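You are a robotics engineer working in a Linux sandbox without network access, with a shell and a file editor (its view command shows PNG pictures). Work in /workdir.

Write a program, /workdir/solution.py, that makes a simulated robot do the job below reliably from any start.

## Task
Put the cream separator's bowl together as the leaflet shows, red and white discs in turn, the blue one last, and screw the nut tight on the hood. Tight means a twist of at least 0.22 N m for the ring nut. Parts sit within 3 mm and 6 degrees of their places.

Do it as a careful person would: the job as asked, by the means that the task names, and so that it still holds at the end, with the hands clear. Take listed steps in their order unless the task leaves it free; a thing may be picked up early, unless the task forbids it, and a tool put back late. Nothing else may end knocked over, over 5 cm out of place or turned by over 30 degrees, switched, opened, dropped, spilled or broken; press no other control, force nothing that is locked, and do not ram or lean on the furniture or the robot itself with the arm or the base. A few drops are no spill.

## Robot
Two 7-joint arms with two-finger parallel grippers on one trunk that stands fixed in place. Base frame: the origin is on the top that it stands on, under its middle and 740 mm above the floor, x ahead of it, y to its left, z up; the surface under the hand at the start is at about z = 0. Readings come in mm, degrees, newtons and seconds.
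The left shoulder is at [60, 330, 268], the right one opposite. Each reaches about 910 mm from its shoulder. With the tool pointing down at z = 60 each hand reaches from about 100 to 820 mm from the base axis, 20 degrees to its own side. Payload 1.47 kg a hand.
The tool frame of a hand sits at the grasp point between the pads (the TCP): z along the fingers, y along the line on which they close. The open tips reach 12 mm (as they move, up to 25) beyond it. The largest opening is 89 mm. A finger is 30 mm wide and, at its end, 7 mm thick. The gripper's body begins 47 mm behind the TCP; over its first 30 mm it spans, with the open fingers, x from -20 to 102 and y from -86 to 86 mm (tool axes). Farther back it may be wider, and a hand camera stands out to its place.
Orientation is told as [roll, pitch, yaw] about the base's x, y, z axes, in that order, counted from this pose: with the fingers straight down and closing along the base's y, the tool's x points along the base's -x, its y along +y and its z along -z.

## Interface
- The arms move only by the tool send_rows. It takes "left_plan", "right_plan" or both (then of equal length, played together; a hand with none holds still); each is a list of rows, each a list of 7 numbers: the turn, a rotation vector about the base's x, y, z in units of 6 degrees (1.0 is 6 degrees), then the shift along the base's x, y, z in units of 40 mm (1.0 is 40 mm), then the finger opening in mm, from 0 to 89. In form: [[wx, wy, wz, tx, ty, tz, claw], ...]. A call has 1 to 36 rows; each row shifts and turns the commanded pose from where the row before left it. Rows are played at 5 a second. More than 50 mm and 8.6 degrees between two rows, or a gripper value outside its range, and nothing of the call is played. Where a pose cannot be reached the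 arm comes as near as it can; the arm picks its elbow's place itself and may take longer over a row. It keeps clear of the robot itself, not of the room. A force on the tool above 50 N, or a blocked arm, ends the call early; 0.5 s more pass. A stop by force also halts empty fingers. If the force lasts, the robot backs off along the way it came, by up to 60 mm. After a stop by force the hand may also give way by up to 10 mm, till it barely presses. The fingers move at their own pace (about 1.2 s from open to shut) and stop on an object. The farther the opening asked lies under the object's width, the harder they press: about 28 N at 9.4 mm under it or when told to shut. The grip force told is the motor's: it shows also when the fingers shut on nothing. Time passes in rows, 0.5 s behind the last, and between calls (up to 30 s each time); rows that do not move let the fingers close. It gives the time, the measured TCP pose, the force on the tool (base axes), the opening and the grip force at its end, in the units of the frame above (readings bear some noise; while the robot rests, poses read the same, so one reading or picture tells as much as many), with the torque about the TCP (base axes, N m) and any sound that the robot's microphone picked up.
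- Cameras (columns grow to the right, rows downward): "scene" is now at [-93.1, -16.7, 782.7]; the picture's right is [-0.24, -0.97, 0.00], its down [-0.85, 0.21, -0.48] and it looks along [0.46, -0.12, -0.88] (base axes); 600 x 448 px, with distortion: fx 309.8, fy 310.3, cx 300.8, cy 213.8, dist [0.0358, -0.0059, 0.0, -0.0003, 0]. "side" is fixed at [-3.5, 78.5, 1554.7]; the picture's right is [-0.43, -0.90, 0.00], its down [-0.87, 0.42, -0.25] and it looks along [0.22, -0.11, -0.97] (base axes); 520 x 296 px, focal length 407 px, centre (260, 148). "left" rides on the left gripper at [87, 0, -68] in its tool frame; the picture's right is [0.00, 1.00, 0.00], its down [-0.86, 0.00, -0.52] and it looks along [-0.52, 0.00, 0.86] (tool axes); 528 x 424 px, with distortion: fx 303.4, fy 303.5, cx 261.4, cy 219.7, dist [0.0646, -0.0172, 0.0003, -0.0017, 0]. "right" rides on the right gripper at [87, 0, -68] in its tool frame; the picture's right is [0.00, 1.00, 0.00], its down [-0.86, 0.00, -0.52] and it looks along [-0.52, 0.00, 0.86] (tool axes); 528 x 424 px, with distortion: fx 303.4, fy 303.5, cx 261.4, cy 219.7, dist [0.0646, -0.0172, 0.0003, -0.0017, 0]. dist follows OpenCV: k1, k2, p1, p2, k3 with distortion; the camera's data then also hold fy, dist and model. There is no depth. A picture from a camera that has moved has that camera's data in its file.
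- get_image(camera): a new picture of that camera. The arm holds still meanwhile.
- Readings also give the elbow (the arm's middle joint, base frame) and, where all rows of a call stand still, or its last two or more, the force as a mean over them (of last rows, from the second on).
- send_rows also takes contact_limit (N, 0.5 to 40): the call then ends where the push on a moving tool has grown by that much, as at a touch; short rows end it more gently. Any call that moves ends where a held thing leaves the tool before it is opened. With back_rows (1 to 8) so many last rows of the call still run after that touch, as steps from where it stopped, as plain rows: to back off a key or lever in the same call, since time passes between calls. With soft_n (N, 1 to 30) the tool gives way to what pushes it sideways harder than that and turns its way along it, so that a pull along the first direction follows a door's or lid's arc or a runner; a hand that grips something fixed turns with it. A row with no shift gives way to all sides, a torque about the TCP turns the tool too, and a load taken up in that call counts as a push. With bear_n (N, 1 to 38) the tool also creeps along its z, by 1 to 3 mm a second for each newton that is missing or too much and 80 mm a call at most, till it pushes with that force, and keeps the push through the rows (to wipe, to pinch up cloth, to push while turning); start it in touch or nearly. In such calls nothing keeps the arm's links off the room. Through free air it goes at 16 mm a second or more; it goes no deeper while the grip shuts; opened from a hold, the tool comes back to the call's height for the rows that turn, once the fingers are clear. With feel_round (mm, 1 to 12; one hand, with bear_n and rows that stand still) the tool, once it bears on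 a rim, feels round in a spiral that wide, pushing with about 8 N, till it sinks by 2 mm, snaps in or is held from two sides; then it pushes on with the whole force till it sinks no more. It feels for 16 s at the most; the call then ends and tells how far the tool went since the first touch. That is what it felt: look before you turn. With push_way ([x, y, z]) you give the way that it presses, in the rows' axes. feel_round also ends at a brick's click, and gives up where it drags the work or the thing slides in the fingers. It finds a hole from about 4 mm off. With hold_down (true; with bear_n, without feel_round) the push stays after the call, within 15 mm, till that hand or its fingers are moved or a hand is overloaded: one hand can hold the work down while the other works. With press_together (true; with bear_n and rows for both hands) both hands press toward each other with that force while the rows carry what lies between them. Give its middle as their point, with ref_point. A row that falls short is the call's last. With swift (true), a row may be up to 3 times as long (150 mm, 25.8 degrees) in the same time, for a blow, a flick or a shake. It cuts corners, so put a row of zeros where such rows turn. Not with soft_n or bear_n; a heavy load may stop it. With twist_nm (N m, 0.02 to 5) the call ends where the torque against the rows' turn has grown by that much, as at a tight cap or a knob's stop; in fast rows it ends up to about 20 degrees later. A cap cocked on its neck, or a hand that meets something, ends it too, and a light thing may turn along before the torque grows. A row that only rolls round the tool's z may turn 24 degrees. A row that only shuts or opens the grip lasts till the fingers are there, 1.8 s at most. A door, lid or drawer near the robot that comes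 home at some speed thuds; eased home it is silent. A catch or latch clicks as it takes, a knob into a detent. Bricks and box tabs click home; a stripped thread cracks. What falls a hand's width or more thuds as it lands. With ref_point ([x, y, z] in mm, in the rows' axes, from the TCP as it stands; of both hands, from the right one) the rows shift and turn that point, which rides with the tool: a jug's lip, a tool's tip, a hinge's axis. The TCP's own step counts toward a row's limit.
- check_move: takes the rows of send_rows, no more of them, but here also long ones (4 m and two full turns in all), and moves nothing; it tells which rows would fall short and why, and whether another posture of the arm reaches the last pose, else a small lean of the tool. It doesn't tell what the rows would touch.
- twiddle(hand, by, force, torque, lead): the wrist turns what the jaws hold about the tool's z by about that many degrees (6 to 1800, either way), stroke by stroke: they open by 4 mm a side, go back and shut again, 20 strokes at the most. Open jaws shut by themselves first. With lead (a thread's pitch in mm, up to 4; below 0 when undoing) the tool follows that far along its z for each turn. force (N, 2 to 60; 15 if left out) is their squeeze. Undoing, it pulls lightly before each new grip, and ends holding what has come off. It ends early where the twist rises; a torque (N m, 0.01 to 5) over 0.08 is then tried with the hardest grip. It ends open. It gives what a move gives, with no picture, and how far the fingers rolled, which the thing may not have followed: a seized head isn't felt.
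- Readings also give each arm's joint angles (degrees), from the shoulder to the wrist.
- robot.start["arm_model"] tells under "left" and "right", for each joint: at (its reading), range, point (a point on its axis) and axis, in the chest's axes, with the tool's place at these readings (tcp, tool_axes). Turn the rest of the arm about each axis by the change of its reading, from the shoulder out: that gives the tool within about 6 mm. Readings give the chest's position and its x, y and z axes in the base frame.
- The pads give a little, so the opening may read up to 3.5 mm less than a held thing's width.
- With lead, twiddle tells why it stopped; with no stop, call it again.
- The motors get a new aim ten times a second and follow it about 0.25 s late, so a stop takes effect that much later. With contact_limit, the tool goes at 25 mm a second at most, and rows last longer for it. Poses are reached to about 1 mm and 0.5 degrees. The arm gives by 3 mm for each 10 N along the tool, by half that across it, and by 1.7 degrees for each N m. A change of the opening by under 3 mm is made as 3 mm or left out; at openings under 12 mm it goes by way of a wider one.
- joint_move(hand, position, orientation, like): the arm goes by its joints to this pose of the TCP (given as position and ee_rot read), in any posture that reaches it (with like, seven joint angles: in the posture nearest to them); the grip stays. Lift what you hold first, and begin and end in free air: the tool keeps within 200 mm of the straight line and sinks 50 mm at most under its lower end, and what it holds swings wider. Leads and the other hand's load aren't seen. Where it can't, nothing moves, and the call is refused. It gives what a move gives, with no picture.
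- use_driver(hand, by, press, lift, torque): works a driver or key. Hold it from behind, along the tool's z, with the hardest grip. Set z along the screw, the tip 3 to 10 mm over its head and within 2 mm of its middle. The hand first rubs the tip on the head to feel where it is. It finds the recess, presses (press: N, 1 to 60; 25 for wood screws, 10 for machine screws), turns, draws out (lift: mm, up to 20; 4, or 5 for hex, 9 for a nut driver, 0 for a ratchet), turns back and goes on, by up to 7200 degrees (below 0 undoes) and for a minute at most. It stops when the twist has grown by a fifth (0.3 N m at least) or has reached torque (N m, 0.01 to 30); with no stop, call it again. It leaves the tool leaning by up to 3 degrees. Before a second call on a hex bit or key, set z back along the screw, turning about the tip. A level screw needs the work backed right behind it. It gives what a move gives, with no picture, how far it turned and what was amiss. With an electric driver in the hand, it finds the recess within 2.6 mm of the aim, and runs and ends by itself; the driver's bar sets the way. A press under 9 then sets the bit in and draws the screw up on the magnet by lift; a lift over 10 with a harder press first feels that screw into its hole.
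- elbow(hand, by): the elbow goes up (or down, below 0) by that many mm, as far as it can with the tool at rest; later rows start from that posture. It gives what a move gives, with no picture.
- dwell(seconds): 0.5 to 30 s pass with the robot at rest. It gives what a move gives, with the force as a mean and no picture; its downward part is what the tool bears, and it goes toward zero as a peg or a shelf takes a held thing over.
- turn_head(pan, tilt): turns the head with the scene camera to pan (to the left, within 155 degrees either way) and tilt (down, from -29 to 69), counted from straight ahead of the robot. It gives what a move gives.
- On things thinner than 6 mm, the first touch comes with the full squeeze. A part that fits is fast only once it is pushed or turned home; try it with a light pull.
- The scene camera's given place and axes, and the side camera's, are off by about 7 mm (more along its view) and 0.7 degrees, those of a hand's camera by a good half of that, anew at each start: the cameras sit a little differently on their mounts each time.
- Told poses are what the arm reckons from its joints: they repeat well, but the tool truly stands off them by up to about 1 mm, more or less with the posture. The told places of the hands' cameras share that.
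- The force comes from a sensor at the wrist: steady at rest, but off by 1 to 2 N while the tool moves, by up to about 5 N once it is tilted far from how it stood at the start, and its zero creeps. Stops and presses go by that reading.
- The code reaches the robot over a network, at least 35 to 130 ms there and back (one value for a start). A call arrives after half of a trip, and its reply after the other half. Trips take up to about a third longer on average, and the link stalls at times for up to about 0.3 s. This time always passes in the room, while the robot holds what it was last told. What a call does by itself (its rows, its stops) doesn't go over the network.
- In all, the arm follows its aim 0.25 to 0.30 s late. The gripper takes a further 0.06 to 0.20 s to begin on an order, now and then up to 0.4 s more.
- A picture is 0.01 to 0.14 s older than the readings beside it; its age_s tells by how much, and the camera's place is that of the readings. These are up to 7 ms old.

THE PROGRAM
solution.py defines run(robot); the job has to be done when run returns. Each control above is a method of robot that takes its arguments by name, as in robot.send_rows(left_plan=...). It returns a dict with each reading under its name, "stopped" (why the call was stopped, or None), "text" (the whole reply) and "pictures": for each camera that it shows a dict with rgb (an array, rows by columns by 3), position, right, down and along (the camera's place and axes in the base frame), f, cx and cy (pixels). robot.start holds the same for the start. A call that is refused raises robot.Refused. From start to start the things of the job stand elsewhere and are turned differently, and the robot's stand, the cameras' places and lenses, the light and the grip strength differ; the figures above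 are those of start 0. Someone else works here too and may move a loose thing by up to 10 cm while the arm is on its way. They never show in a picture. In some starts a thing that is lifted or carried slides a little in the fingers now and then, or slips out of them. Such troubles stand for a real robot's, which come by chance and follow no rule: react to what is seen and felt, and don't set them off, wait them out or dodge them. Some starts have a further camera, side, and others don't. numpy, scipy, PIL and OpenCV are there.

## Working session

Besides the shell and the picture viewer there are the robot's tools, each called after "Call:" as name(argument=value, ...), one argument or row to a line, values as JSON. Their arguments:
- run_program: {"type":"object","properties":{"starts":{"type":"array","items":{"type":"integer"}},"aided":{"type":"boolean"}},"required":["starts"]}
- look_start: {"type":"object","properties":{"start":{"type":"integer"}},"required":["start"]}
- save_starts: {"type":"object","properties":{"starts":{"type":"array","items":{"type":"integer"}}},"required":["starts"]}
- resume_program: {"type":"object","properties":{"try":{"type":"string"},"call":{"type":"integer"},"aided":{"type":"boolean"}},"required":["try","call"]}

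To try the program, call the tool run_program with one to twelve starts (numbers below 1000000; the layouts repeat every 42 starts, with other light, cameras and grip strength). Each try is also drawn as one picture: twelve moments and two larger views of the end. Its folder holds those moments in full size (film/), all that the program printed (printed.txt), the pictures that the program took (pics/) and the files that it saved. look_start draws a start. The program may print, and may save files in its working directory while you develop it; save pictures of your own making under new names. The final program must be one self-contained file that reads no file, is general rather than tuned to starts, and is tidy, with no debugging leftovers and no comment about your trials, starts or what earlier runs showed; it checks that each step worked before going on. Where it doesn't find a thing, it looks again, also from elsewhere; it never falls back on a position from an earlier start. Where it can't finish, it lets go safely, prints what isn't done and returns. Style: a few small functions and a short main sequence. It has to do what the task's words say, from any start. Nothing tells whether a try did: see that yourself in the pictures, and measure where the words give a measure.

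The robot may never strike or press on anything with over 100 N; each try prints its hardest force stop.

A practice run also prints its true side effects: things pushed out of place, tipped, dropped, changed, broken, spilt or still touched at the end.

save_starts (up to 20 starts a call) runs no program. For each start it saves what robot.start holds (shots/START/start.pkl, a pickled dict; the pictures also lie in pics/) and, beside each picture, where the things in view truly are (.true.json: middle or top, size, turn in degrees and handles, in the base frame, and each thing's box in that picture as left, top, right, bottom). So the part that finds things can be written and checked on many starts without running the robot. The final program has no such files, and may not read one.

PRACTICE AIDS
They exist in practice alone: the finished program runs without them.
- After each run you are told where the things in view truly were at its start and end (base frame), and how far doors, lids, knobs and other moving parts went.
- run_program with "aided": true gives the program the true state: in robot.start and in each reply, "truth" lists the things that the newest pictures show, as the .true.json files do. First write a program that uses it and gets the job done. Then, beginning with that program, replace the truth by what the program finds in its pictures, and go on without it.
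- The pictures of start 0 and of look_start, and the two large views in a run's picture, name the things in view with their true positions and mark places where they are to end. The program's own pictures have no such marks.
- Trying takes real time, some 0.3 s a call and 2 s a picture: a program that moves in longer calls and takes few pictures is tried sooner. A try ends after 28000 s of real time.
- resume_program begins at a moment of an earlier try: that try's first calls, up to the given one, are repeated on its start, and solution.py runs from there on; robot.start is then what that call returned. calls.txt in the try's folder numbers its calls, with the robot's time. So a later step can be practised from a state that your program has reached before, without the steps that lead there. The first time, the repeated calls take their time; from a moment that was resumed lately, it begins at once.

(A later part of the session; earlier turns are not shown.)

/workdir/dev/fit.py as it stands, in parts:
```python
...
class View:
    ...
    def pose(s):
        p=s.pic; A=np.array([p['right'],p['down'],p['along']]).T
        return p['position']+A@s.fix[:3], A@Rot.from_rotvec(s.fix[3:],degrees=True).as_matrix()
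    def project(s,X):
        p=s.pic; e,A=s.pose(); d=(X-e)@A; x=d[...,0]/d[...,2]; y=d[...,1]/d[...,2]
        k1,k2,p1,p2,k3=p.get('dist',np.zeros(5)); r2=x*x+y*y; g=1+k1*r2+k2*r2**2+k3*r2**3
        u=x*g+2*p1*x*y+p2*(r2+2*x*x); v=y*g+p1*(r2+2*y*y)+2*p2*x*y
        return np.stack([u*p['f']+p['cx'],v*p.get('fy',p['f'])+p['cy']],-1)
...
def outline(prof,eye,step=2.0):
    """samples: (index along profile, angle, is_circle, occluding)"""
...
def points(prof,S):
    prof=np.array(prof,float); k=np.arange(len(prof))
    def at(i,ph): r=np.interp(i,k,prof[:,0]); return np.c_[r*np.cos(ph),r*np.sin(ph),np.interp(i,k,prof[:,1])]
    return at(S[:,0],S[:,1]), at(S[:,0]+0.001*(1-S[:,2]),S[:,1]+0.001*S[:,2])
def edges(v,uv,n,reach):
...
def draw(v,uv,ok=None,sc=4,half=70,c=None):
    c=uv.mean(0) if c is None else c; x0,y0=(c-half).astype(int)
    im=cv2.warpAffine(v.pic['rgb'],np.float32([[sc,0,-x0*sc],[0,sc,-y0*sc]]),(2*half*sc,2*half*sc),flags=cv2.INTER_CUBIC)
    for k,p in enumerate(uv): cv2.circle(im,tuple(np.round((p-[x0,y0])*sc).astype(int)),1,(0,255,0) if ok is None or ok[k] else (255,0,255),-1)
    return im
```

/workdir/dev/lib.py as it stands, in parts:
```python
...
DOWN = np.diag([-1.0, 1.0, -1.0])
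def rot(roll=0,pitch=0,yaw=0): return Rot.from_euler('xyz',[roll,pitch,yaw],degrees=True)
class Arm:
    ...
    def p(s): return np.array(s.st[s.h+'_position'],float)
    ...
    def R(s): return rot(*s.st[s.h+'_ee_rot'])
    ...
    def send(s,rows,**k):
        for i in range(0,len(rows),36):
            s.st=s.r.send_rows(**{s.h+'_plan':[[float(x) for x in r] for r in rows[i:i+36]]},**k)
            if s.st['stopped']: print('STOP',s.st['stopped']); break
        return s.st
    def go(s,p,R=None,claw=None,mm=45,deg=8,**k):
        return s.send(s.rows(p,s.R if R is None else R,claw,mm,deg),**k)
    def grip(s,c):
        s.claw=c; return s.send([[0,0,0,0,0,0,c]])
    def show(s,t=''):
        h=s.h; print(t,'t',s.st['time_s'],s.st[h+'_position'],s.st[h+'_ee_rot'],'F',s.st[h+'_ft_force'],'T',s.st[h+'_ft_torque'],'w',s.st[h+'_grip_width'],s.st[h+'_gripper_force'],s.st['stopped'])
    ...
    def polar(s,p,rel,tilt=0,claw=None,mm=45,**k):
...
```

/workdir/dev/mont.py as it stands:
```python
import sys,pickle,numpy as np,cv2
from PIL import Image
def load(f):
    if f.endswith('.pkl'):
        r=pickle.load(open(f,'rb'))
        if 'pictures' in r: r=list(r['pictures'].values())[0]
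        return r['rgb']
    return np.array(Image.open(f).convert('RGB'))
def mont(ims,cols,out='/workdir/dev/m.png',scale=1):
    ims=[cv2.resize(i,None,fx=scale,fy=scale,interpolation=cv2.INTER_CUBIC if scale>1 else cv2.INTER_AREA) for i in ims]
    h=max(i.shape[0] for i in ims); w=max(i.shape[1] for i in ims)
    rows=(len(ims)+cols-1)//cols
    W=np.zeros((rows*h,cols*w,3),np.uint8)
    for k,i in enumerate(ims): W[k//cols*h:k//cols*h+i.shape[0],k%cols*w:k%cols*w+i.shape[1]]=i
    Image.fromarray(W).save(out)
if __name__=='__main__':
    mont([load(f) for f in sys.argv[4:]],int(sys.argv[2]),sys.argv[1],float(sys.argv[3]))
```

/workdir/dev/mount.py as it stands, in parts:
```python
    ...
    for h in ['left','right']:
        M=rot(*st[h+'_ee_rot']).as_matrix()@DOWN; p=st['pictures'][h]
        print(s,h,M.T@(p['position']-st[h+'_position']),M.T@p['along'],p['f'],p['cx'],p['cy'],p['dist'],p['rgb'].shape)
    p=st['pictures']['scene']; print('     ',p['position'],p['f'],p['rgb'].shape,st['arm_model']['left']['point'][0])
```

View /workdir/dev/m.png

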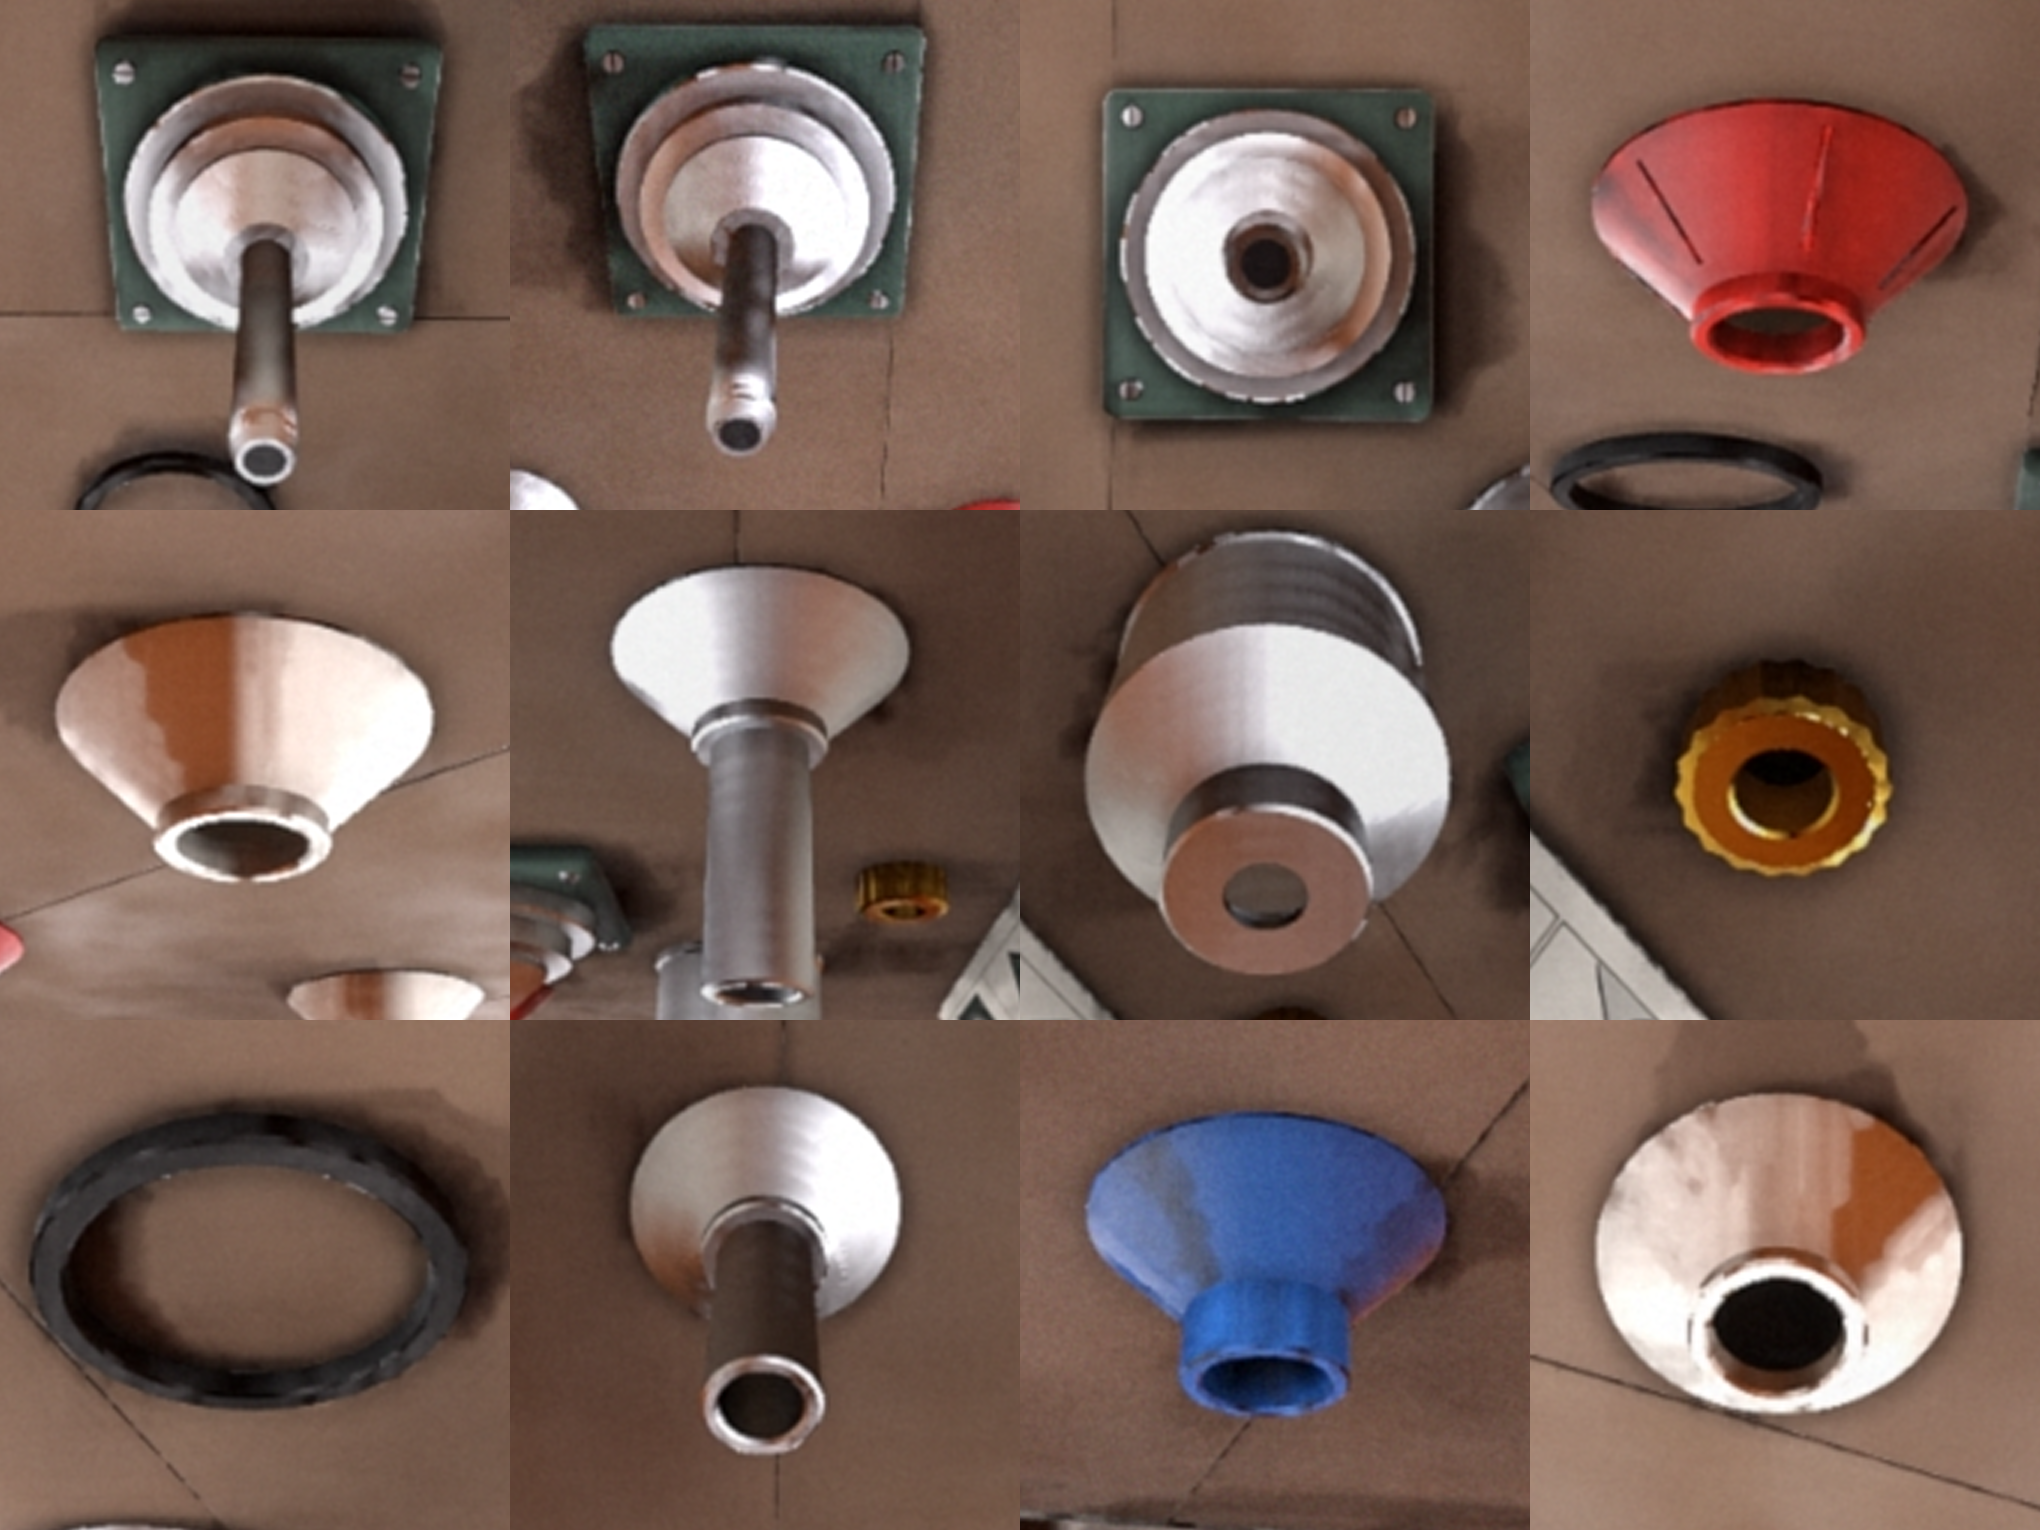

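```bash
cd /workdir/dev; cat > ba.py <<'E'
from fit import *; from mont import mont; from lib import rot,DOWN
import glob,pickle,os
np.set_printoptions(precision=2,suppress=True,linewidth=200)
D='../runs/006_start0/'
G=dict(dr=35,dz=0.5,cr=16,cz=21.5,ct=26,hr=12.5,bt=35,kr=11.5,kh=8.8,kt=84,kcr=15,kcz=22,kct=26,fr=44,fz=2,Hr=41.5,Hz=70,nr=19,nz=90,Ht=104,Hh=8,Nr=17,Nt=16,Nh=7.5,Ro=46,Ri=38,Rt=8,b1=48,z1=16,b2=38,z2=28,b3=30,z3=31,b4=12,z4=52,sr=7.5,sz=139,tr=4.5,tz=142)
def prof(k,g):
    g=type('g',(),g)
    return {'red':[(g.dr,g.dz),(g.cr,g.cz),(g.cr,g.ct),(g.hr,g.ct),(g.hr,20)],
    'blue':[(g.dr,g.dz),(g.cr,g.cz),(g.cr,g.bt),(g.hr,g.bt),(g.hr,20)],
    'carrier':[(g.dr,g.dz),(g.kcr,g.kcz),(g.kcr,g.kct),(g.kr,g.kct),(g.kr,g.kt),(g.kh,g.kt),(g.kh,20)],
    'hood':[(g.fr,0),(g.fr,g.fz),(g.Hr,g.fz),(g.Hr,g.Hz),(g.nr,g.nz),(g.nr,g.Ht),(g.Hh,g.Ht),(g.Hh,0)],
    'nut':[(g.Nr,0),(g.Nr,g.Nt),(g.Nh,g.Nt),(g.Nh,0)],
    'ring':[(g.Ri,0),(g.Ro,0),(g.Ro,g.Rt),(g.Ri,g.Rt),(g.Ri,0)],
    'base':[(g.b1,6),(g.b1,g.z1),(g.b2,g.z1),(g.b2,g.z2),(g.b3,g.z2),(g.b3,g.z3),(g.b4,g.z4),(g.sr,g.z4),(g.sr,g.sz),(6,g.tz),(g.tr,g.tz),(g.tr,6)]}['red' if k=='white' else k]
P=dict(base=(326,-197),hood=(434,-313),carrier=(448,-25),red=(222,-6),white=(315,-539),nut=(503,-178),ring=(162,-162),blue=(585,213))
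V=[]
for f in sorted(glob.glob(D+'*_[RL]?.pkl')):
    n=os.path.basename(f)[:-4]; r=pickle.load(open(f,'rb')); h='left' if n[-2]=='L' else 'right'; st=r['state']; p=r['pictures'][h]
    M=rot(*st[h+'_ee_rot']).as_matrix()@DOWN
    if n.startswith('base'): print(n,M.T@(p['position']-st[h+'_position']))
    V.append((n,n.split('_')[0],n[-2],View(p)))
gk=list(G); pk=list(P)
x0=np.r_[np.zeros(6),[5,0,0,0,0,0],np.ravel([P[k] for k in pk]),[G[k] for k in gk]].astype(float); x=x0.copy()
sig=np.r_[[4,4,4,.5,.5,.5]*2,[5]*16,[0.1 if k in('ct','bt','kt','Ht','Nt','Rt') else 1.5 for k in gk]]
def un(x): return {'R':x[:6],'L':x[6:12]},{k:np.r_[x[12+2*i:14+2*i],0] for i,k in enumerate(pk)},dict(zip(gk,x[28:]))
for it,reach in enumerate([8,6,4,3,3,2,2,2]):
    F,C,g=un(x); obs=[]
    for n,k,h,v in V:
        v.fix=F[h]; S=outline(prof(k,g),v.pose()[0]-C[k])
        if it<4: S=S[S[:,3]>0]
        X,X2=points(prof(k,g),S); uv=v.project(X+C[k]); t=v.project(X2+C[k])-uv; t/=np.linalg.norm(t,axis=1)[:,None]; nn=np.c_[t[:,1],-t[:,0]]
        off,ok,b=edges(v,uv,nn,reach); obs.append((S[ok],(uv+off[:,None]*nn)[ok],nn[ok]))
    def res(x,split=False):
        F,C,g=un(x); r=[]
        for (n,k,h,v),(S,q,nn) in zip(V,obs):
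            v.fix=F[h]; r.append(((v.project(points(prof(k,g),S)[0]+C[k])-q)*nn).sum(1))
        return r if split else np.concatenate(r)
    for _ in range(4):
        r=res(x); J=np.array([(res(x+e*1e-3)-r)/1e-3 for e in np.eye(len(x))]).T
        w=1/(1+(r/(reach/4))**2); s=sig.copy()
        if it<3: s[28:]=0.01
        x=x-np.linalg.solve(J.T@(J*w[:,None])+np.diag(4/s**2),J.T@(w*r)+4*(x-x0)/s**2)
    print(reach,np.median(abs(r)))
F,C,g=un(x); print(F,C,{k:round(float(v),1) for k,v in g.items()})
print({n:round(float(np.median(abs(r))),2) for (n,*_),r in zip(V,res(x,True))})
ims=[]
for n,k,h,v in V:
    if n in 'base_R1 base_L1 base_R6 red_R2 white_R2 carrier_R2 hood_R1 nut_R1 ring_R2 carrier_R1 blue_L2 white_R1':
        v.fix=F[h]; S=outline(prof(k,g),v.pose()[0]-C[k]); ims.append(draw(v,v.project(points(prof(k,g),S)[0]+C[k]),S[:,3]>0,3,85))
mont(ims,4)
E
python3 ba.py
```

```text
base_L0 [ 88.05   0.34 -67.54]
base_L1 [ 85.78   0.05 -67.75]
base_L2 [ 86.48  -0.88 -68.55]
base_L3 [ 87.13   0.08 -67.75]
base_L4 [ 86.66  -0.86 -67.81]
base_L5 [ 86.08   0.49 -68.76]
base_R0 [ 86.44  -0.33 -68.6 ]
base_R1 [ 86.46   0.02 -68.5 ]
base_R2 [ 86.49   0.21 -68.35]
base_R3 [ 86.31   0.09 -68.5 ]
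base_R4 [ 86.43  -0.2  -68.23]
base_R5 [ 86.89  -0.01 -68.27]
base_R6 [ 86.35  -0.25 -68.37]
8 2.2219093354185375
6 1.2729975221433327
4 0.8649995292717132
3 0.5160295599373125
3 0.5342255049222318
2 0.46171340490802226
2 0.4575725130967073
2 0.45671463774501014
{'R': array([ 0.93, -2.38,  1.58,  0.51,  0.07, -0.49]), 'L': array([ 6.36,  1.79, -4.55,  0.31,  0.49,  0.14])} {'base': array([ 328.99, -199.1 ,    0.  ]), 'hood': array([ 433.48, -312.7 ,    0.  ]), 'carrier': array([446.69, -24.77,   0.  ]), 'red': array([220.27,  -5.77,   0.  ]), 'white': array([ 314.63, -537.86,    0.  ]), 'nut': array([ 501.58, -177.82,    0.  ]), 'ring': array([ 161.69, -161.65,    0.  ]), 'blue': array([583.22, 214.68,   0.  ])} {'dr': 36.2, 'dz': 1.7, 'cr': 15.9, 'cz': 22.0, 'ct': 26.0, 'hr': 12.0, 'bt': 35.0, 'kr': 11.8, 'kh': 8.2, 'kt': 84.0, 'kcr': 15.0, 'kcz': 20.6, 'kct': 26.3, 'fr': 43.5, 'fz': 1.2, 'Hr': 42.5, 'Hz': 66.7, 'nr': 20.3, 'nz': 86.8, 'Ht': 104.0, 'Hh': 8.3, 'Nr': 17.5, 'Nt': 16.0, 'Nh': 8.2, 'Ro': 46.8, 'Ri': 38.6, 'Rt': 8.0, 'b1': 48.0, 'z1': 19.7, 'b2': 38.5, 'z2': 31.2, 'b3': 29.7, 'z3': 35.5, 'b4': 13.2, 'z4': 52.9, 'sr': 7.9, 'sz': 138.1, 'tr': 4.8, 'tz': 143.7}
{'base_L0': 0.74, 'base_L1': 0.39, 'base_L2': 0.48, 'base_L3': 0.62, 'base_L4': 0.38, 'base_L5': 1.05, 'base_R0': 0.48, 'base_R1': 0.56, 'base_R2': 0.28, 'base_R3': 0.6, 'base_R4': 0.36, 'base_R5': 0.65, 'base_R6': 0.4, 'blue_L0': 0.25, 'blue_L1': 0.26, 'blue_L2': 0.48, 'carrier_R0': 0.29, 'carrier_R1': 0.4, 'carrier_R2': 0.34, 'hood_R0': 0.43, 'hood_R1': 0.45, 'hood_R2': 0.23, 'nut_R0': 0.32, 'nut_R1': 0.45, 'red_R0': 0.31, 'red_R1': 0.28, 'red_R2': 0.32, 'red_R3': 0.26, 'ring_R0': 0.66, 'ring_R1': 0.6, 'ring_R2': 0.49, 'white_R0': 0.38, 'white_R1': 0.46, 'white_R2': 0.63, 'white_R3': 0.54}
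```

View /workdir/dev/m.png

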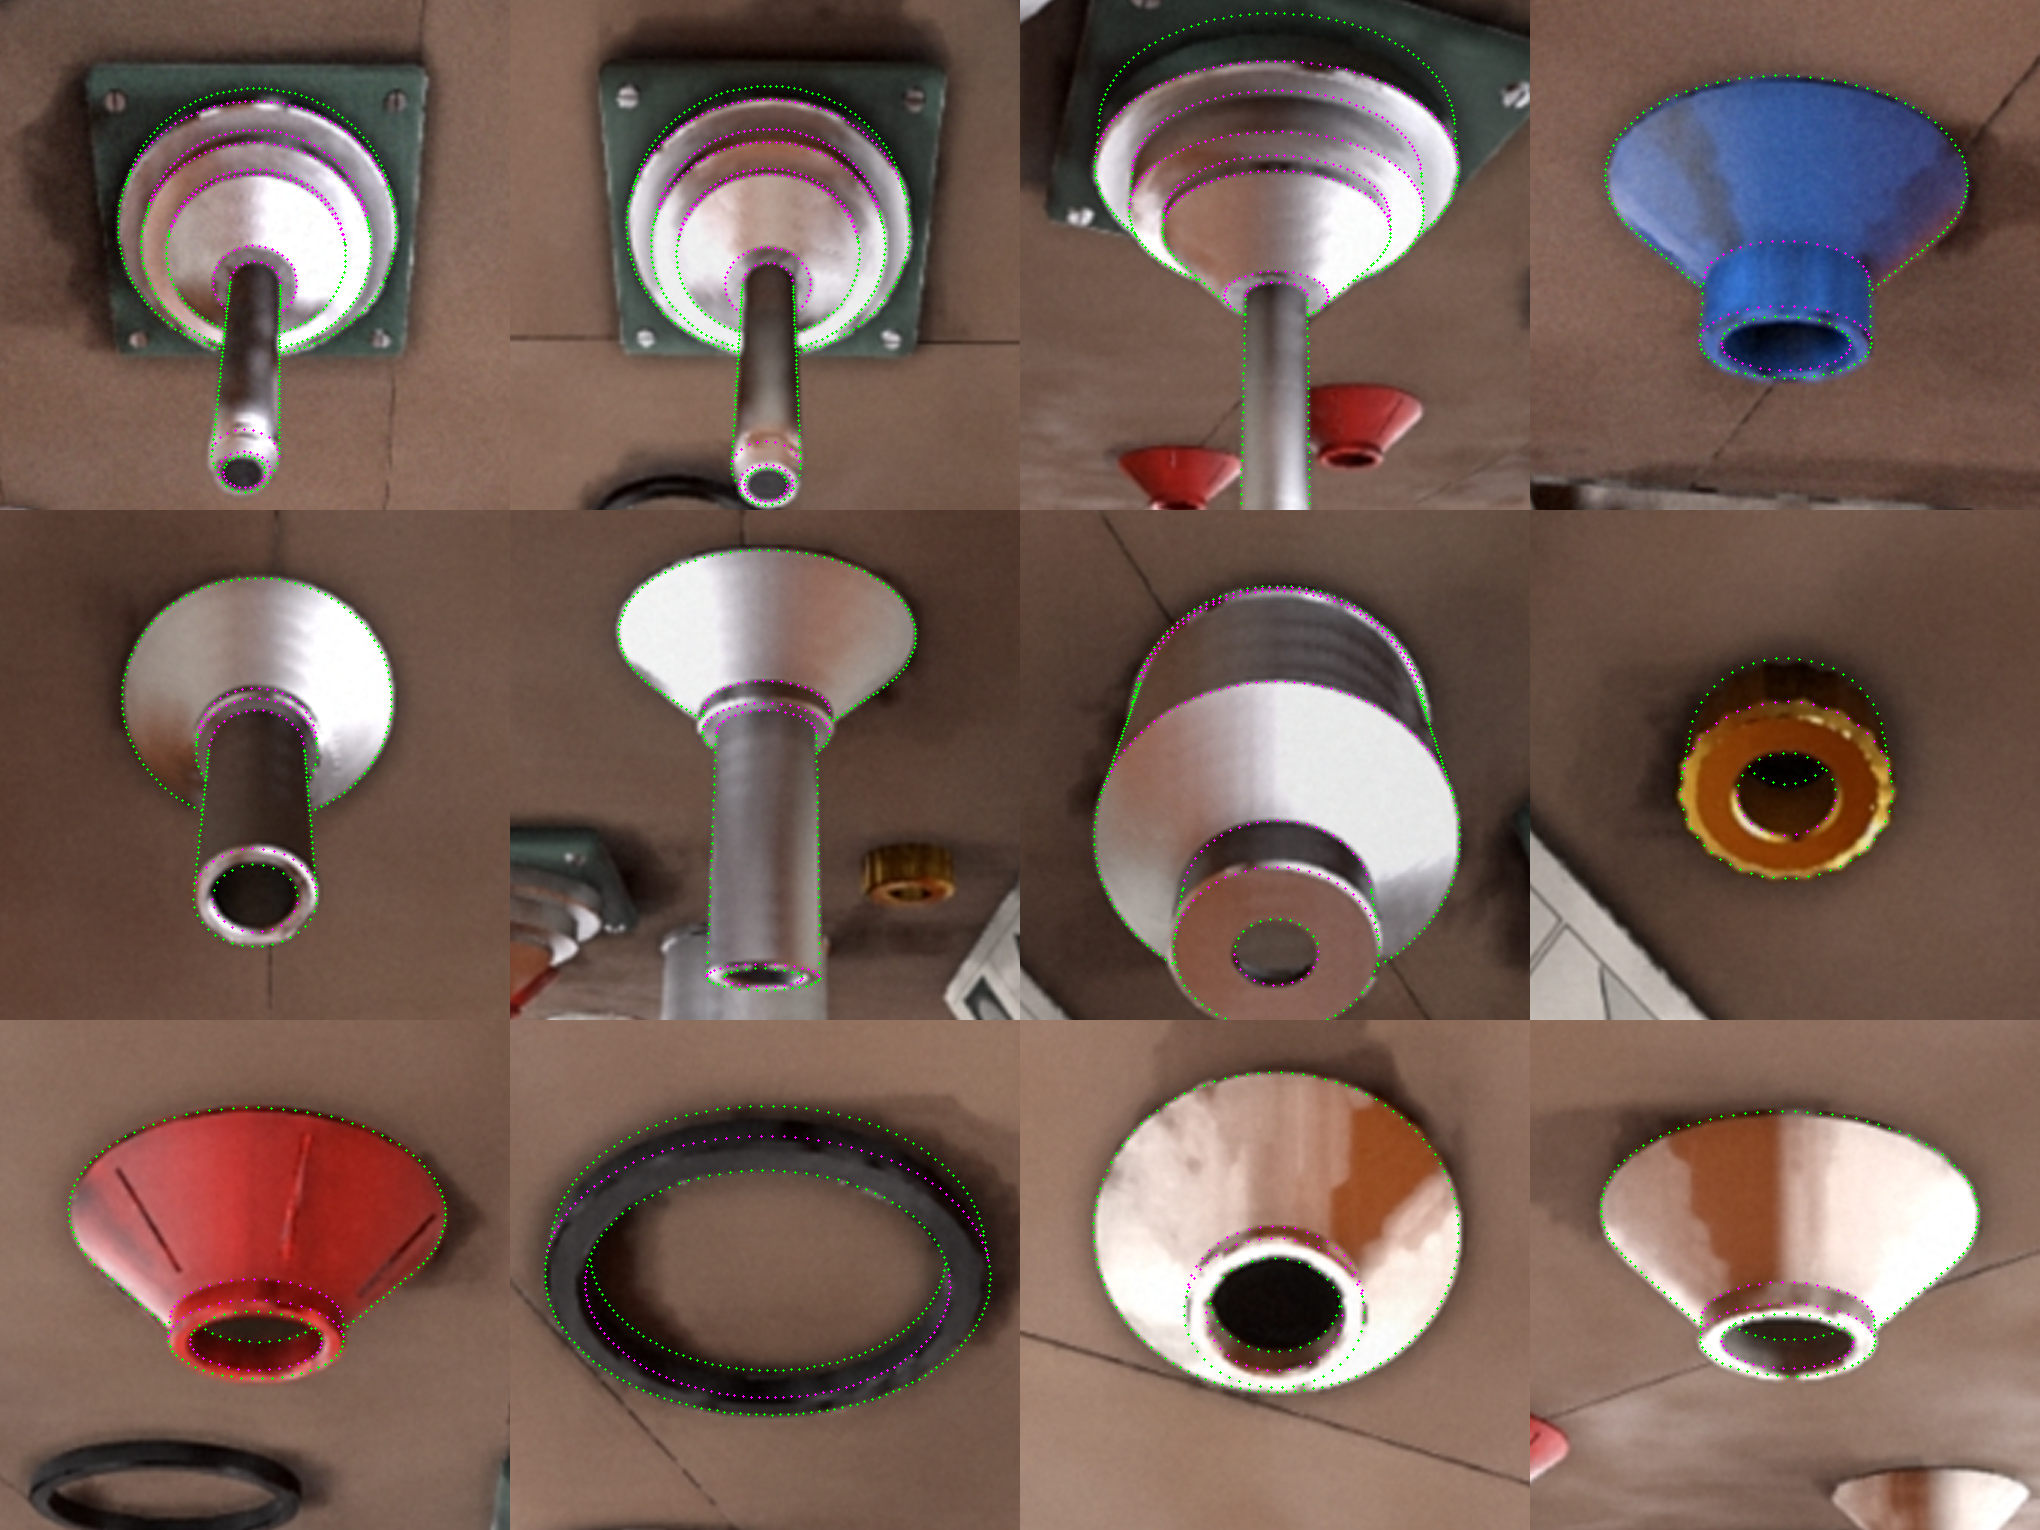

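```bash
cd /workdir/dev; sed -e "s|    V.append((n,|    p=dict(p); print(n,p['position']-(st[h+'_position']+M@[86.5,0,-68.3]),np.degrees(M.T@p['along']-[-0.5172,0,0.8559])) if h=='left' else 0; p['position']=st[h+'_position']+M@[86.5,0,-68.3]\n    V.append((n,|" -e "/startswith/d" ba.py > ba2.py; python3 ba2.py
```

```text
base_L0 [-1.56  0.33 -0.75] [ 0.1  -0.06  0.06]
base_L1 [-0.04  0.72 -0.55] [-0.05 -0.01 -0.03]
base_L2 [-0.02  0.88  0.25] [-0.   -0.08  0.  ]
base_L3 [ 0.19  0.6  -0.55] [ 0.08 -0.12  0.05]
base_L4 [ 0.4   0.86 -0.33] [-0.03 -0.08 -0.02]
base_L5 [0.27 0.72 0.18] [0.05 0.12 0.03]
blue_L0 [-0.81  1.36 -1.1 ] [0.07 0.11 0.05]
blue_L1 [-0.75  1.12 -0.85] [ 0.09 -0.08  0.05]
blue_L2 [-0.16  0.26 -0.09] [ 0.09 -0.02  0.06]
8 2.094447990065716
6 1.425026362555017
4 0.7799452135706038
3 0.40985159595616305
3 0.4207010850759057
2 0.3759566138125662
2 0.364145977386928
2 0.3668024790178217
{'R': array([ 1.  , -2.93,  0.24,  0.42,  0.04, -0.54]), 'L': array([ 7.29,  1.5 , -4.92,  0.33,  0.26,  0.31])} {'base': array([ 329.  , -199.34,    0.  ]), 'hood': array([ 433.7 , -312.78,    0.  ]), 'carrier': array([447.09, -24.4 ,   0.  ]), 'red': array([220.46,  -5.46,   0.  ]), 'white': array([ 315.15, -537.84,    0.  ]), 'nut': array([ 502.1 , -177.93,    0.  ]), 'ring': array([ 161.2 , -161.21,    0.  ]), 'blue': array([584.1 , 213.53,   0.  ])} {'dr': 36.6, 'dz': 1.3, 'cr': 16.0, 'cz': 21.5, 'ct': 26.0, 'hr': 12.1, 'bt': 35.0, 'kr': 11.9, 'kh': 8.2, 'kt': 84.0, 'kcr': 15.1, 'kcz': 20.8, 'kct': 26.6, 'fr': 43.7, 'fz': 0.7, 'Hr': 42.8, 'Hz': 66.7, 'nr': 20.5, 'nz': 86.9, 'Ht': 104.0, 'Hh': 8.5, 'Nr': 17.7, 'Nt': 16.0, 'Nh': 8.2, 'Ro': 46.4, 'Ri': 39.4, 'Rt': 8.0, 'b1': 48.3, 'z1': 19.0, 'b2': 38.7, 'z2': 30.5, 'b3': 29.8, 'z3': 35.0, 'b4': 13.4, 'z4': 52.6, 'sr': 8.0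, 'sz': 139.0, 'tr': 4.8, 'tz': 143.6}
{'base_L0': 0.35, 'base_L1': 0.41, 'base_L2': 0.39, 'base_L3': 0.41, 'base_L4': 0.28, 'base_L5': 0.34, 'base_R0': 0.51, 'base_R1': 0.31, 'base_R2': 0.39, 'base_R3': 0.63, 'base_R4': 0.29, 'base_R5': 0.42, 'base_R6': 0.38, 'blue_L0': 0.23, 'blue_L1': 0.28, 'blue_L2': 0.43, 'carrier_R0': 0.3, 'carrier_R1': 0.25, 'carrier_R2': 0.4, 'hood_R0': 0.43, 'hood_R1': 0.44, 'hood_R2': 0.16, 'nut_R0': 0.39, 'nut_R1': 0.49, 'red_R0': 0.35, 'red_R1': 0.37, 'red_R2': 0.31, 'red_R3': 0.3, 'ring_R0': 0.5, 'ring_R1': 0.42, 'ring_R2': 0.47, 'white_R0': 0.35, 'white_R1': 0.25, 'white_R2': 0.45, 'white_R3': 0.18}
```

```bash
cd /workdir; cat >> dev/lib.py <<'E'
    def part(s,c,hold,Q): return np.array(c,float)-Q.as_matrix()@DOWN@np.array(hold,float)
    def over(s,c,hold,pitch,yaw,z,claw=None):
        Q=rot(0,pitch,yaw); p=s.part([*c[:2],z],hold,Q); sy=330 if s.h=='left' else -330
        rel=(yaw-np.degrees(np.arctan2(p[1]-sy,p[0]-60)))%360
        if s.p[2]<p[2]-3: s.go([*s.p[:2],p[2]])
        s.polar(p,rel,pitch,claw); return Q
    def truth(s,n,name):
        r=s.r.get_image(camera=s.h); r['state']={k:v for k,v in s.st.items() if k!='truth'}; pickle.dump(r,open(n+'.pkl','wb'))
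        print('   ',n,[(t['centre'],t['yaw'],t['tilt'],t['foot_top_z']) for t in r['truth'] if name in t['name'] and np.hypot(*(np.array(t['centre'][:2])-s.p[:2]))<70])
E
sed -i "s/print('STOP',s.st\['stopped'\]); break/break/; s/,s.st\['stopped'\])$/,(s.st['stopped'] or '')[:70])/" dev/lib.py
cat > dev/e5.py <<'E'
def run(robot):
    L=Arm(robot,'left'); R=Arm(robot,'right'); B=np.array([329,-199.3,0])
    R.polar([450,-480,200],180)
    for w in (8,22,32,40,55):
        R.go([450,-480,30],claw=w); R.grip(w); R.go([450,-480,15],mm=1,contact_limit=2); R.show(f'tip{w}')
    R.go([450,-480,250],claw=60); R.polar([300,-600,300],180)
    c=(162,-162,0); s=.7071; hold=np.array([-15,42.7,24.5])+np.array([-s,0,s])*1.0
    Q=L.over(c,hold,45,102,170,30); L.go(L.part([*c[:2],25],hold,Q),Q); L.truth('ring_pre','seal'); L.go(L.part(c,hold,Q),Q,contact_limit=4); L.show('ring down')
    L.grip(0); L.show('grip'); Q=L.over(B,hold,45,117,165); L.truth('ring_held','seal'); L.show()
    L.go(L.part(B+[0,0,90],hold,Q),Q); L.go(L.part(B+[0,0,20],hold,Q),Q,contact_limit=3); L.show('ring on'); L.truth('ring_on','seal')
    L.go(L.p+[0,0,2],Q); L.grip(14); L.show('open'); L.truth('ring_open','seal')
    L.go(L.p+[0,0,140],Q); L.truth('ring_after','seal'); L.polar([300,600,300],180)
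    hold=[0,0,90]; c=(448,-25,0)
    Q=R.over(c,hold,0,270,160,45); R.go(R.part(c,hold,Q),Q); R.grip(10); R.show('carrier'); R.truth('car_grip','carrier')
    Q=R.over(B,hold,0,270,160); R.truth('car_held','carrier')
    for dx,dy in [(3,0),(2,0),(0,2),(1,0),(0,0)]:
        R.go(R.part(B+[dx,dy,130],hold,Q),Q);R.go(R.part(B+[dx,dy,25 if dx+dy==0 else 100],hold,Q),Q,contact_limit=4); R.show(f'car {dx} {dy}'); R.truth(f'car_on{dx}{dy}','carrier')
        if dx+dy: R.go([*R.p[:2],220])
    R.grip(45); R.go([*R.p[:2],200]); R.truth('car_after','carrier')
    hold=[0,0,46.3]; c=(286,-374,0)
    Q=R.over(c,hold,0,200,160,45); R.go(R.part(c,hold,Q),Q); R.grip(20); R.show('red')
    Q=R.over(B,hold,0,270,160); R.truth('red_held','ribbed')
    for dx,dy in [(0,0),(1,0),(-1,0),(0,1),(0,-1),(2,0),(0,2),(0,0)]:
        R.go(R.part(B+[dx,dy,105],hold,Q),Q);R.go(R.part(B+[dx,dy,75],hold,Q),Q,contact_limit=3); R.show(f'red {dx} {dy}'); R.truth(f'red_on{dx}{dy}','ribbed')
        R.go([*R.p[:2],152])
    R.go(R.part(B+[0,0,35],hold,Q),Q,contact_limit=3); R.show('red deep'); R.go(R.p+[0,0,2]); R.grip(45); R.go([*R.p[:2],200]); R.truth('red_after','ribbed')
E
cat dev/lib.py dev/e5.py > solution.py
```

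```text
(no output)
```

Call:
run_program(
  starts=[0],
  aided=true,
)

```text
start 0: the program ran to its end; ended at 136 s after 108 calls; force stops 0; side effects: none; picture: runs/007_start0/film.png
truly, at the start (base frame, mm): sealing ring middle [162.0, -162.0, 4.0], turned -108.0 degrees; disc carrier middle [448.0, -25.0, 42.0], turned -82.0 degrees; ribbed disc middle [222.0, -6.0, 13.0], turned -114.0 degrees; smooth disc middle [135.0, -455.0, 13.0], turned 30.0 degrees; ribbed disc middle [286.0, -374.0, 13.0], turned 72.0 degrees; smooth disc middle [421.0, 179.0, 13.0], turned 148.0 degrees; ribbed disc middle [278.0, 112.0, 13.0], turned -128.0 degrees; smooth disc middle [315.0, -539.0, 13.0], turned -64.0 degrees; cream disc middle [585.0, 213.0, 18.0], turned -146.0 degrees; bowl hood middle [434.0, -313.0, 52.0], turned 82.0 degrees; ring nut middle [503.0, -178.0, 8.0], turned 122.0 degrees; separator leaflet middle [648.0, -210.0, 133.0], turned -88.0 degrees
truly, at the end (base frame, mm): sealing ring middle [330.0, -200.0, 24.0], turned -99.0 degrees; disc carrier middle [330.0, -200.0, 76.0], turned -112.0 degrees; ribbed disc middle [222.0, -6.0, 13.0], turned -114.0 degrees; smooth disc middle [135.0, -455.0, 13.0], turned 30.0 degrees; ribbed disc middle [330.0, -200.0, 55.0], turned 139.0 degrees; smooth disc middle [421.0, 179.0, 13.0], turned 148.0 degrees; ribbed disc middle [278.0, 112.0, 13.0], turned -128.0 degrees; smooth disc middle [315.0, -539.0, 13.0], turned -64.0 degrees; cream disc middle [585.0, 213.0, 18.0], turned -146.0 degrees; bowl hood middle [434.0, -313.0, 52.0], turned 82.0 degrees; ring nut middle [503.0, -178.0, 8.0], turned 122.0 degrees; separator leaflet middle [648.0, -210.0, 133.0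], turned -88.0 degrees
.01, -0.01] w 22.4 28.2 stopped in row 1 (right hand): the force on the tool changed by as muc
    car_on10 [([331.0, -200.0, 165.0], -89.0, 1, [123.0, 208.0])]
car 0 0 t 88.1 [329.2, -199.5, 127.0] [0.0, 0.0, -90.0] F [0.2, 0.3, -0.9] T [0.03, 0.02, 0.0] w 22.4 27.8 stopped in row 3 (right hand): the force on the tool changed by as muc
    car_on00 [([330.0, -201.0, 78.0], -89.0, 0, [36.0, 120.0])]
    car_after [([330.0, -201.0, 76.0], -90.0, 0, [34.0, 118.0])]
red t 96.9 [285.5, -373.8, 47.0] [0.2, -0.2, -159.9] F [0.1, -0.1, -0.1] T [0.02, 0.02, 0.0] w 31.9 28.5 
    red_held [([329.0, -200.0, 173.0], 142.0, 1, [159.0, 186.0])]
red 0 0 t 103.7 [328.3, -199.6, 120.9] [0.2, -0.3, -89.7] F [0.2, -0.2, -0.2] T [0.04, 0.04, 0.0] w 31.9 27.8 
    red_on00 [([329.0, -200.0, 87.0], 142.0, 0, [74.0, 100.0])]
red 1 0 t 106.7 [330.1, -198.8, 146.0] [-0.1, 0.3, -90.2] F [0.1, -0.2, -0.3] T [0.03, 0.02, 0.0] w 31.9 28.0 stopped in row 1 (right hand): the force on the tool changed by as muc
    red_on10 [([330.0, -201.0, 112.0], 141.0, 9, [92.0, 132.0])]
red -1 0 t 110.3 [328.1, -199.4, 120.6] [0.1, 0.2, -90.0] F [0.5, -0.2, -0.1] T [0.03, 0.02, 0.0] w 31.9 27.7 
    red_on-10 [([328.0, -201.0, 87.0], 141.0, 8, [68.0, 107.0])]
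red 0 1 t 113.7 [328.8, -198.5, 136.9] [-0.1, -0.1, -90.1] F [0.4, -0.4, -0.2] T [0.02, 0.02, 0.0] w 31.9 28.3 stopped in row 1 (right hand): the force on the tool changed by as muc
    red_on01 [([329.0, -201.0, 104.0], 141.0, 11, [81.0, 126.0])]
red 0 -1 t 117.5 [328.4, -200.6, 121.0] [0.0, 0.4, -90.1] F [0.0, 0.1, -0.1] T [0.0, 0.01, 0.0] w 31.9 27.6 
    red_on0-1 [([329.0, -202.0, 88.0], 141.0, 8, [68.0, 108.0])]
red 2 0 t 121.3 [330.8, -199.6, 121.6] [0.3, -0.2, -90.1] F [0.1, 0.3, -0.4] T [-0.01, 0.03, 0.0] w 31.9 28.3 
    red_on20 [([331.0, -201.0, 88.0], 141.0, 8, [69.0, 108.0])]
red 0 2 t 124.7 [329.8, -197.5, 141.8] [-0.2, -0.1, -90.1] F [0.2, -0.1, -0.4] T [0.01, 0.03, 0.0] w 31.9 27.5 stopped in row 1 (right hand): the force on the tool changed by as muc
    red_on02 [([330.0, -200.0, 109.0], 140.0, 10, [87.0, 130.0])]
red 0 0 t 128.3 [328.3, -199.8, 120.6] [-0.1, -0.1, -90.1] F [0.1, 0.0, -0.1] T [0.0, 0.03, 0.0] w 31.9 28.0 
    red_on00 [([329.0, -202.0, 88.0], 140.0, 9, [67.0, 109.0])]
red deep t 132.6 [328.7, -199.1, 96.3] [0.2, -0.1, -89.8] F [-1.1, -0.9, 2.0] T [0.04, 0.0, 0.0] w 31.9 27.8 stopped in row 2 (right hand): the force on the tool changed by as muc
    red_after [([330.0, -200.0, 55.0], 139.0, 0, [42.0, 68.0])]
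```

```bash
cd /workdir/runs/007_start0; head -36 printed.txt; python3 ../../dev/mont.py ../../dev/m.png 4 0.9 ring_pre.pkl ring_held.pkl ring_on.pkl ring_after.pkl car_held.pkl car_after.pkl red_held.pkl red_after.pkl
```

```text
tip8 t 10.0 [450.3, -479.7, 24.5] [-0.1, -0.3, 159.1] F [-0.2, 0.1, 0.4] T [-0.01, -0.01, 0.0] w 7.2 0.0 stopped in row 7 (right hand): the force on the tool changed by as muc
tip22 t 14.5 [449.5, -480.0, 24.8] [-0.1, -0.3, 159.1] F [-0.4, 0.2, 0.5] T [-0.02, -0.05, 0.0] w 22.4 0.1 stopped in row 8 (right hand): the force on the tool changed by as muc
tip32 t 18.8 [451.1, -480.0, 24.6] [-0.1, -0.3, 159.1] F [-0.4, 0.3, 0.5] T [-0.04, -0.02, 0.0] w 32.5 0.0 stopped in row 8 (right hand): the force on the tool changed by as muc
tip40 t 23.1 [450.3, -479.5, 23.9] [-0.1, -0.3, 159.1] F [-0.1, -0.1, 0.2] T [0.01, -0.01, 0.0] w 39.5 0.0 stopped in row 8 (right hand): the force on the tool changed by as muc
tip55 t 28.1 [449.3, -480.0, 21.6] [-0.1, -0.3, 159.1] F [-0.2, 0.2, 0.3] T [0.0, -0.02, 0.0] w 55.3 0.0 stopped in row 11 (right hand): the force on the tool changed by as mu
    ring_pre [([162.0, -162.0, 4.0], -108.0, 0, [0.0, 8.0])]
ring down t 39.3 [202.4, -146.0, 28.9] [0.3, 45.0, 102.1] F [-0.1, -1.0, -1.0] T [-0.01, -0.07, 0.0] w 30.4 0.0 
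grip t 40.8 [202.5, -146.0, 28.9] [-0.4, 45.2, 101.6] F [-0.3, -1.0, -0.6] T [0.03, -0.09, 0.03] w 6.5 26.8 
    ring_held [([330.0, -198.0, 171.0], -97.0, 0, [167.0, 176.0])]
 t 43.8 [365.3, -174.2, 194.1] [-0.4, 45.0, 116.6] F [0.2, 0.4, -2.2] T [-0.13, -0.08, -0.05] w 6.5 27.8 
ring on t 48.5 [364.0, -174.6, 59.9] [0.4, 45.3, 117.3] F [-0.7, -0.8, -0.1] T [0.04, -0.09, 0.04] w 6.5 27.2 stopped in row 2 (left hand): the force on the tool changed by as much
    ring_on [([329.0, -198.0, 36.0], -97.0, 0, [31.0, 40.0])]
open t 50.5 [365.1, -173.4, 62.2] [-0.1, 44.9, 117.0] F [0.0, -0.7, -0.1] T [0.07, -0.12, 0.06] w 14.1 0.0 
    ring_open [([330.0, -200.0, 24.0], -99.0, 0, [20.0, 28.0])]
    ring_after [([330.0, -200.0, 24.0], -99.0, 0, [20.0, 28.0])]
carrier t 66.4 [446.8, -23.9, 90.7] [0.2, -0.3, -89.9] F [-0.1, -0.2, 0.0] T [0.03, -0.02, 0.0] w 23.2 27.9 
    car_grip [([448.0, -25.0, 42.0], -82.0, 0, [0.0, 84.0])]
    car_held [([330.0, -200.0, 201.0], -82.0, 0, [159.0, 244.0])]
car 3 0 t 71.9 [332.3, -199.2, 214.7] [-0.1, 0.1, -90.0] F [-1.1, 0.0, 0.3] T [0.02, 0.07, -0.01] w 22.8 27.3 stopped in row 1 (right hand): the force on the tool changed by as muc
    car_on30 [([332.0, -200.0, 166.0], -89.0, 1, [123.0, 209.0])]
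car 2 0 t 74.9 [330.7, -198.9, 213.8] [0.0, 0.0, -90.0] F [0.0, 0.0, -0.7] T [0.0, 0.0, 0.0] w 22.4 27.3 stopped in row 1 (right hand): the force on the tool changed by as muc
    car_on20 [([331.0, -200.0, 165.0], -89.0, 1, [122.0, 207.0])]
car 0 2 t 78.6 [329.4, -197.8, 189.6] [-0.1, 0.0, -90.0] F [0.1, -0.7, -0.9] T [0.0, 0.0, 0.0] w 22.4 27.6 
    car_on02 [([330.0, -200.0, 141.0], -89.0, 1, [98.0, 184.0])]
car 1 0 t 81.7 [330.4, -198.5, 214.2] [0.0, 0.0, -90.0] F [0.1, 0.0, -0.8] T [0.01, 0.01, -0.01] w 22.4 28.2 stopped in row 1 (right hand): the force on the tool changed by as muc
    car_on10 [([331.0, -200.0, 165.0], -89.0, 1, [123.0, 208.0])]
car 0 0 t 88.1 [329.2, -199.5, 127.0] [0.0, 0.0, -90.0] F [0.2, 0.3, -0.9] T [0.03, 0.02, 0.0] w 22.4 27.8 stopped in row 3 (right hand): the force on the tool changed by as muc
    car_on00 [([330.0, -201.0, 78.0], -89.0, 0, [36.0, 120.0])]
    car_after [([330.0, -201.0, 76.0], -90.0, 0, [34.0, 118.0])]
red t 96.9 [285.5, -373.8, 47.0] [0.2, -0.2, -159.9] F [0.1, -0.1, -0.1] T [0.02, 0.02, 0.0] w 31.9 28.5 
    red_held [([329.0, -200.0, 173.0], 142.0, 1, [159.0, 186.0])]
red 0 0 t 103.7 [328.3, -199.6, 120.9] [0.2, -0.3, -89.7] F [0.2, -0.2, -0.2] T [0.04, 0.04, 0.0] w 31.9 27.8 
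    red_on00 [([329.0, -200.0, 87.0], 142.0, 0, [74.0, 100.0])]
red 1 0 t 106.7 [330.1, -198.8, 146.0] [-0.1, 0.3, -90.2] F [0.1, -0.2, -0.3] T [0.03, 0.02, 0.0] w 31.9 28.0 stopped in row 1 (right hand): the force on the tool changed by as muc
    red_on10 [([330.0, -201.0, 112.0], 141.0, 9, [92.0, 132.0])]
red -1 0 t 110.3 [328.1, -199.4, 120.6] [0.1, 0.2, -90.0] F [0.5, -0.2, -0.1] T [0.03, 0.02, 0.0] w 31.9 27.7 
```

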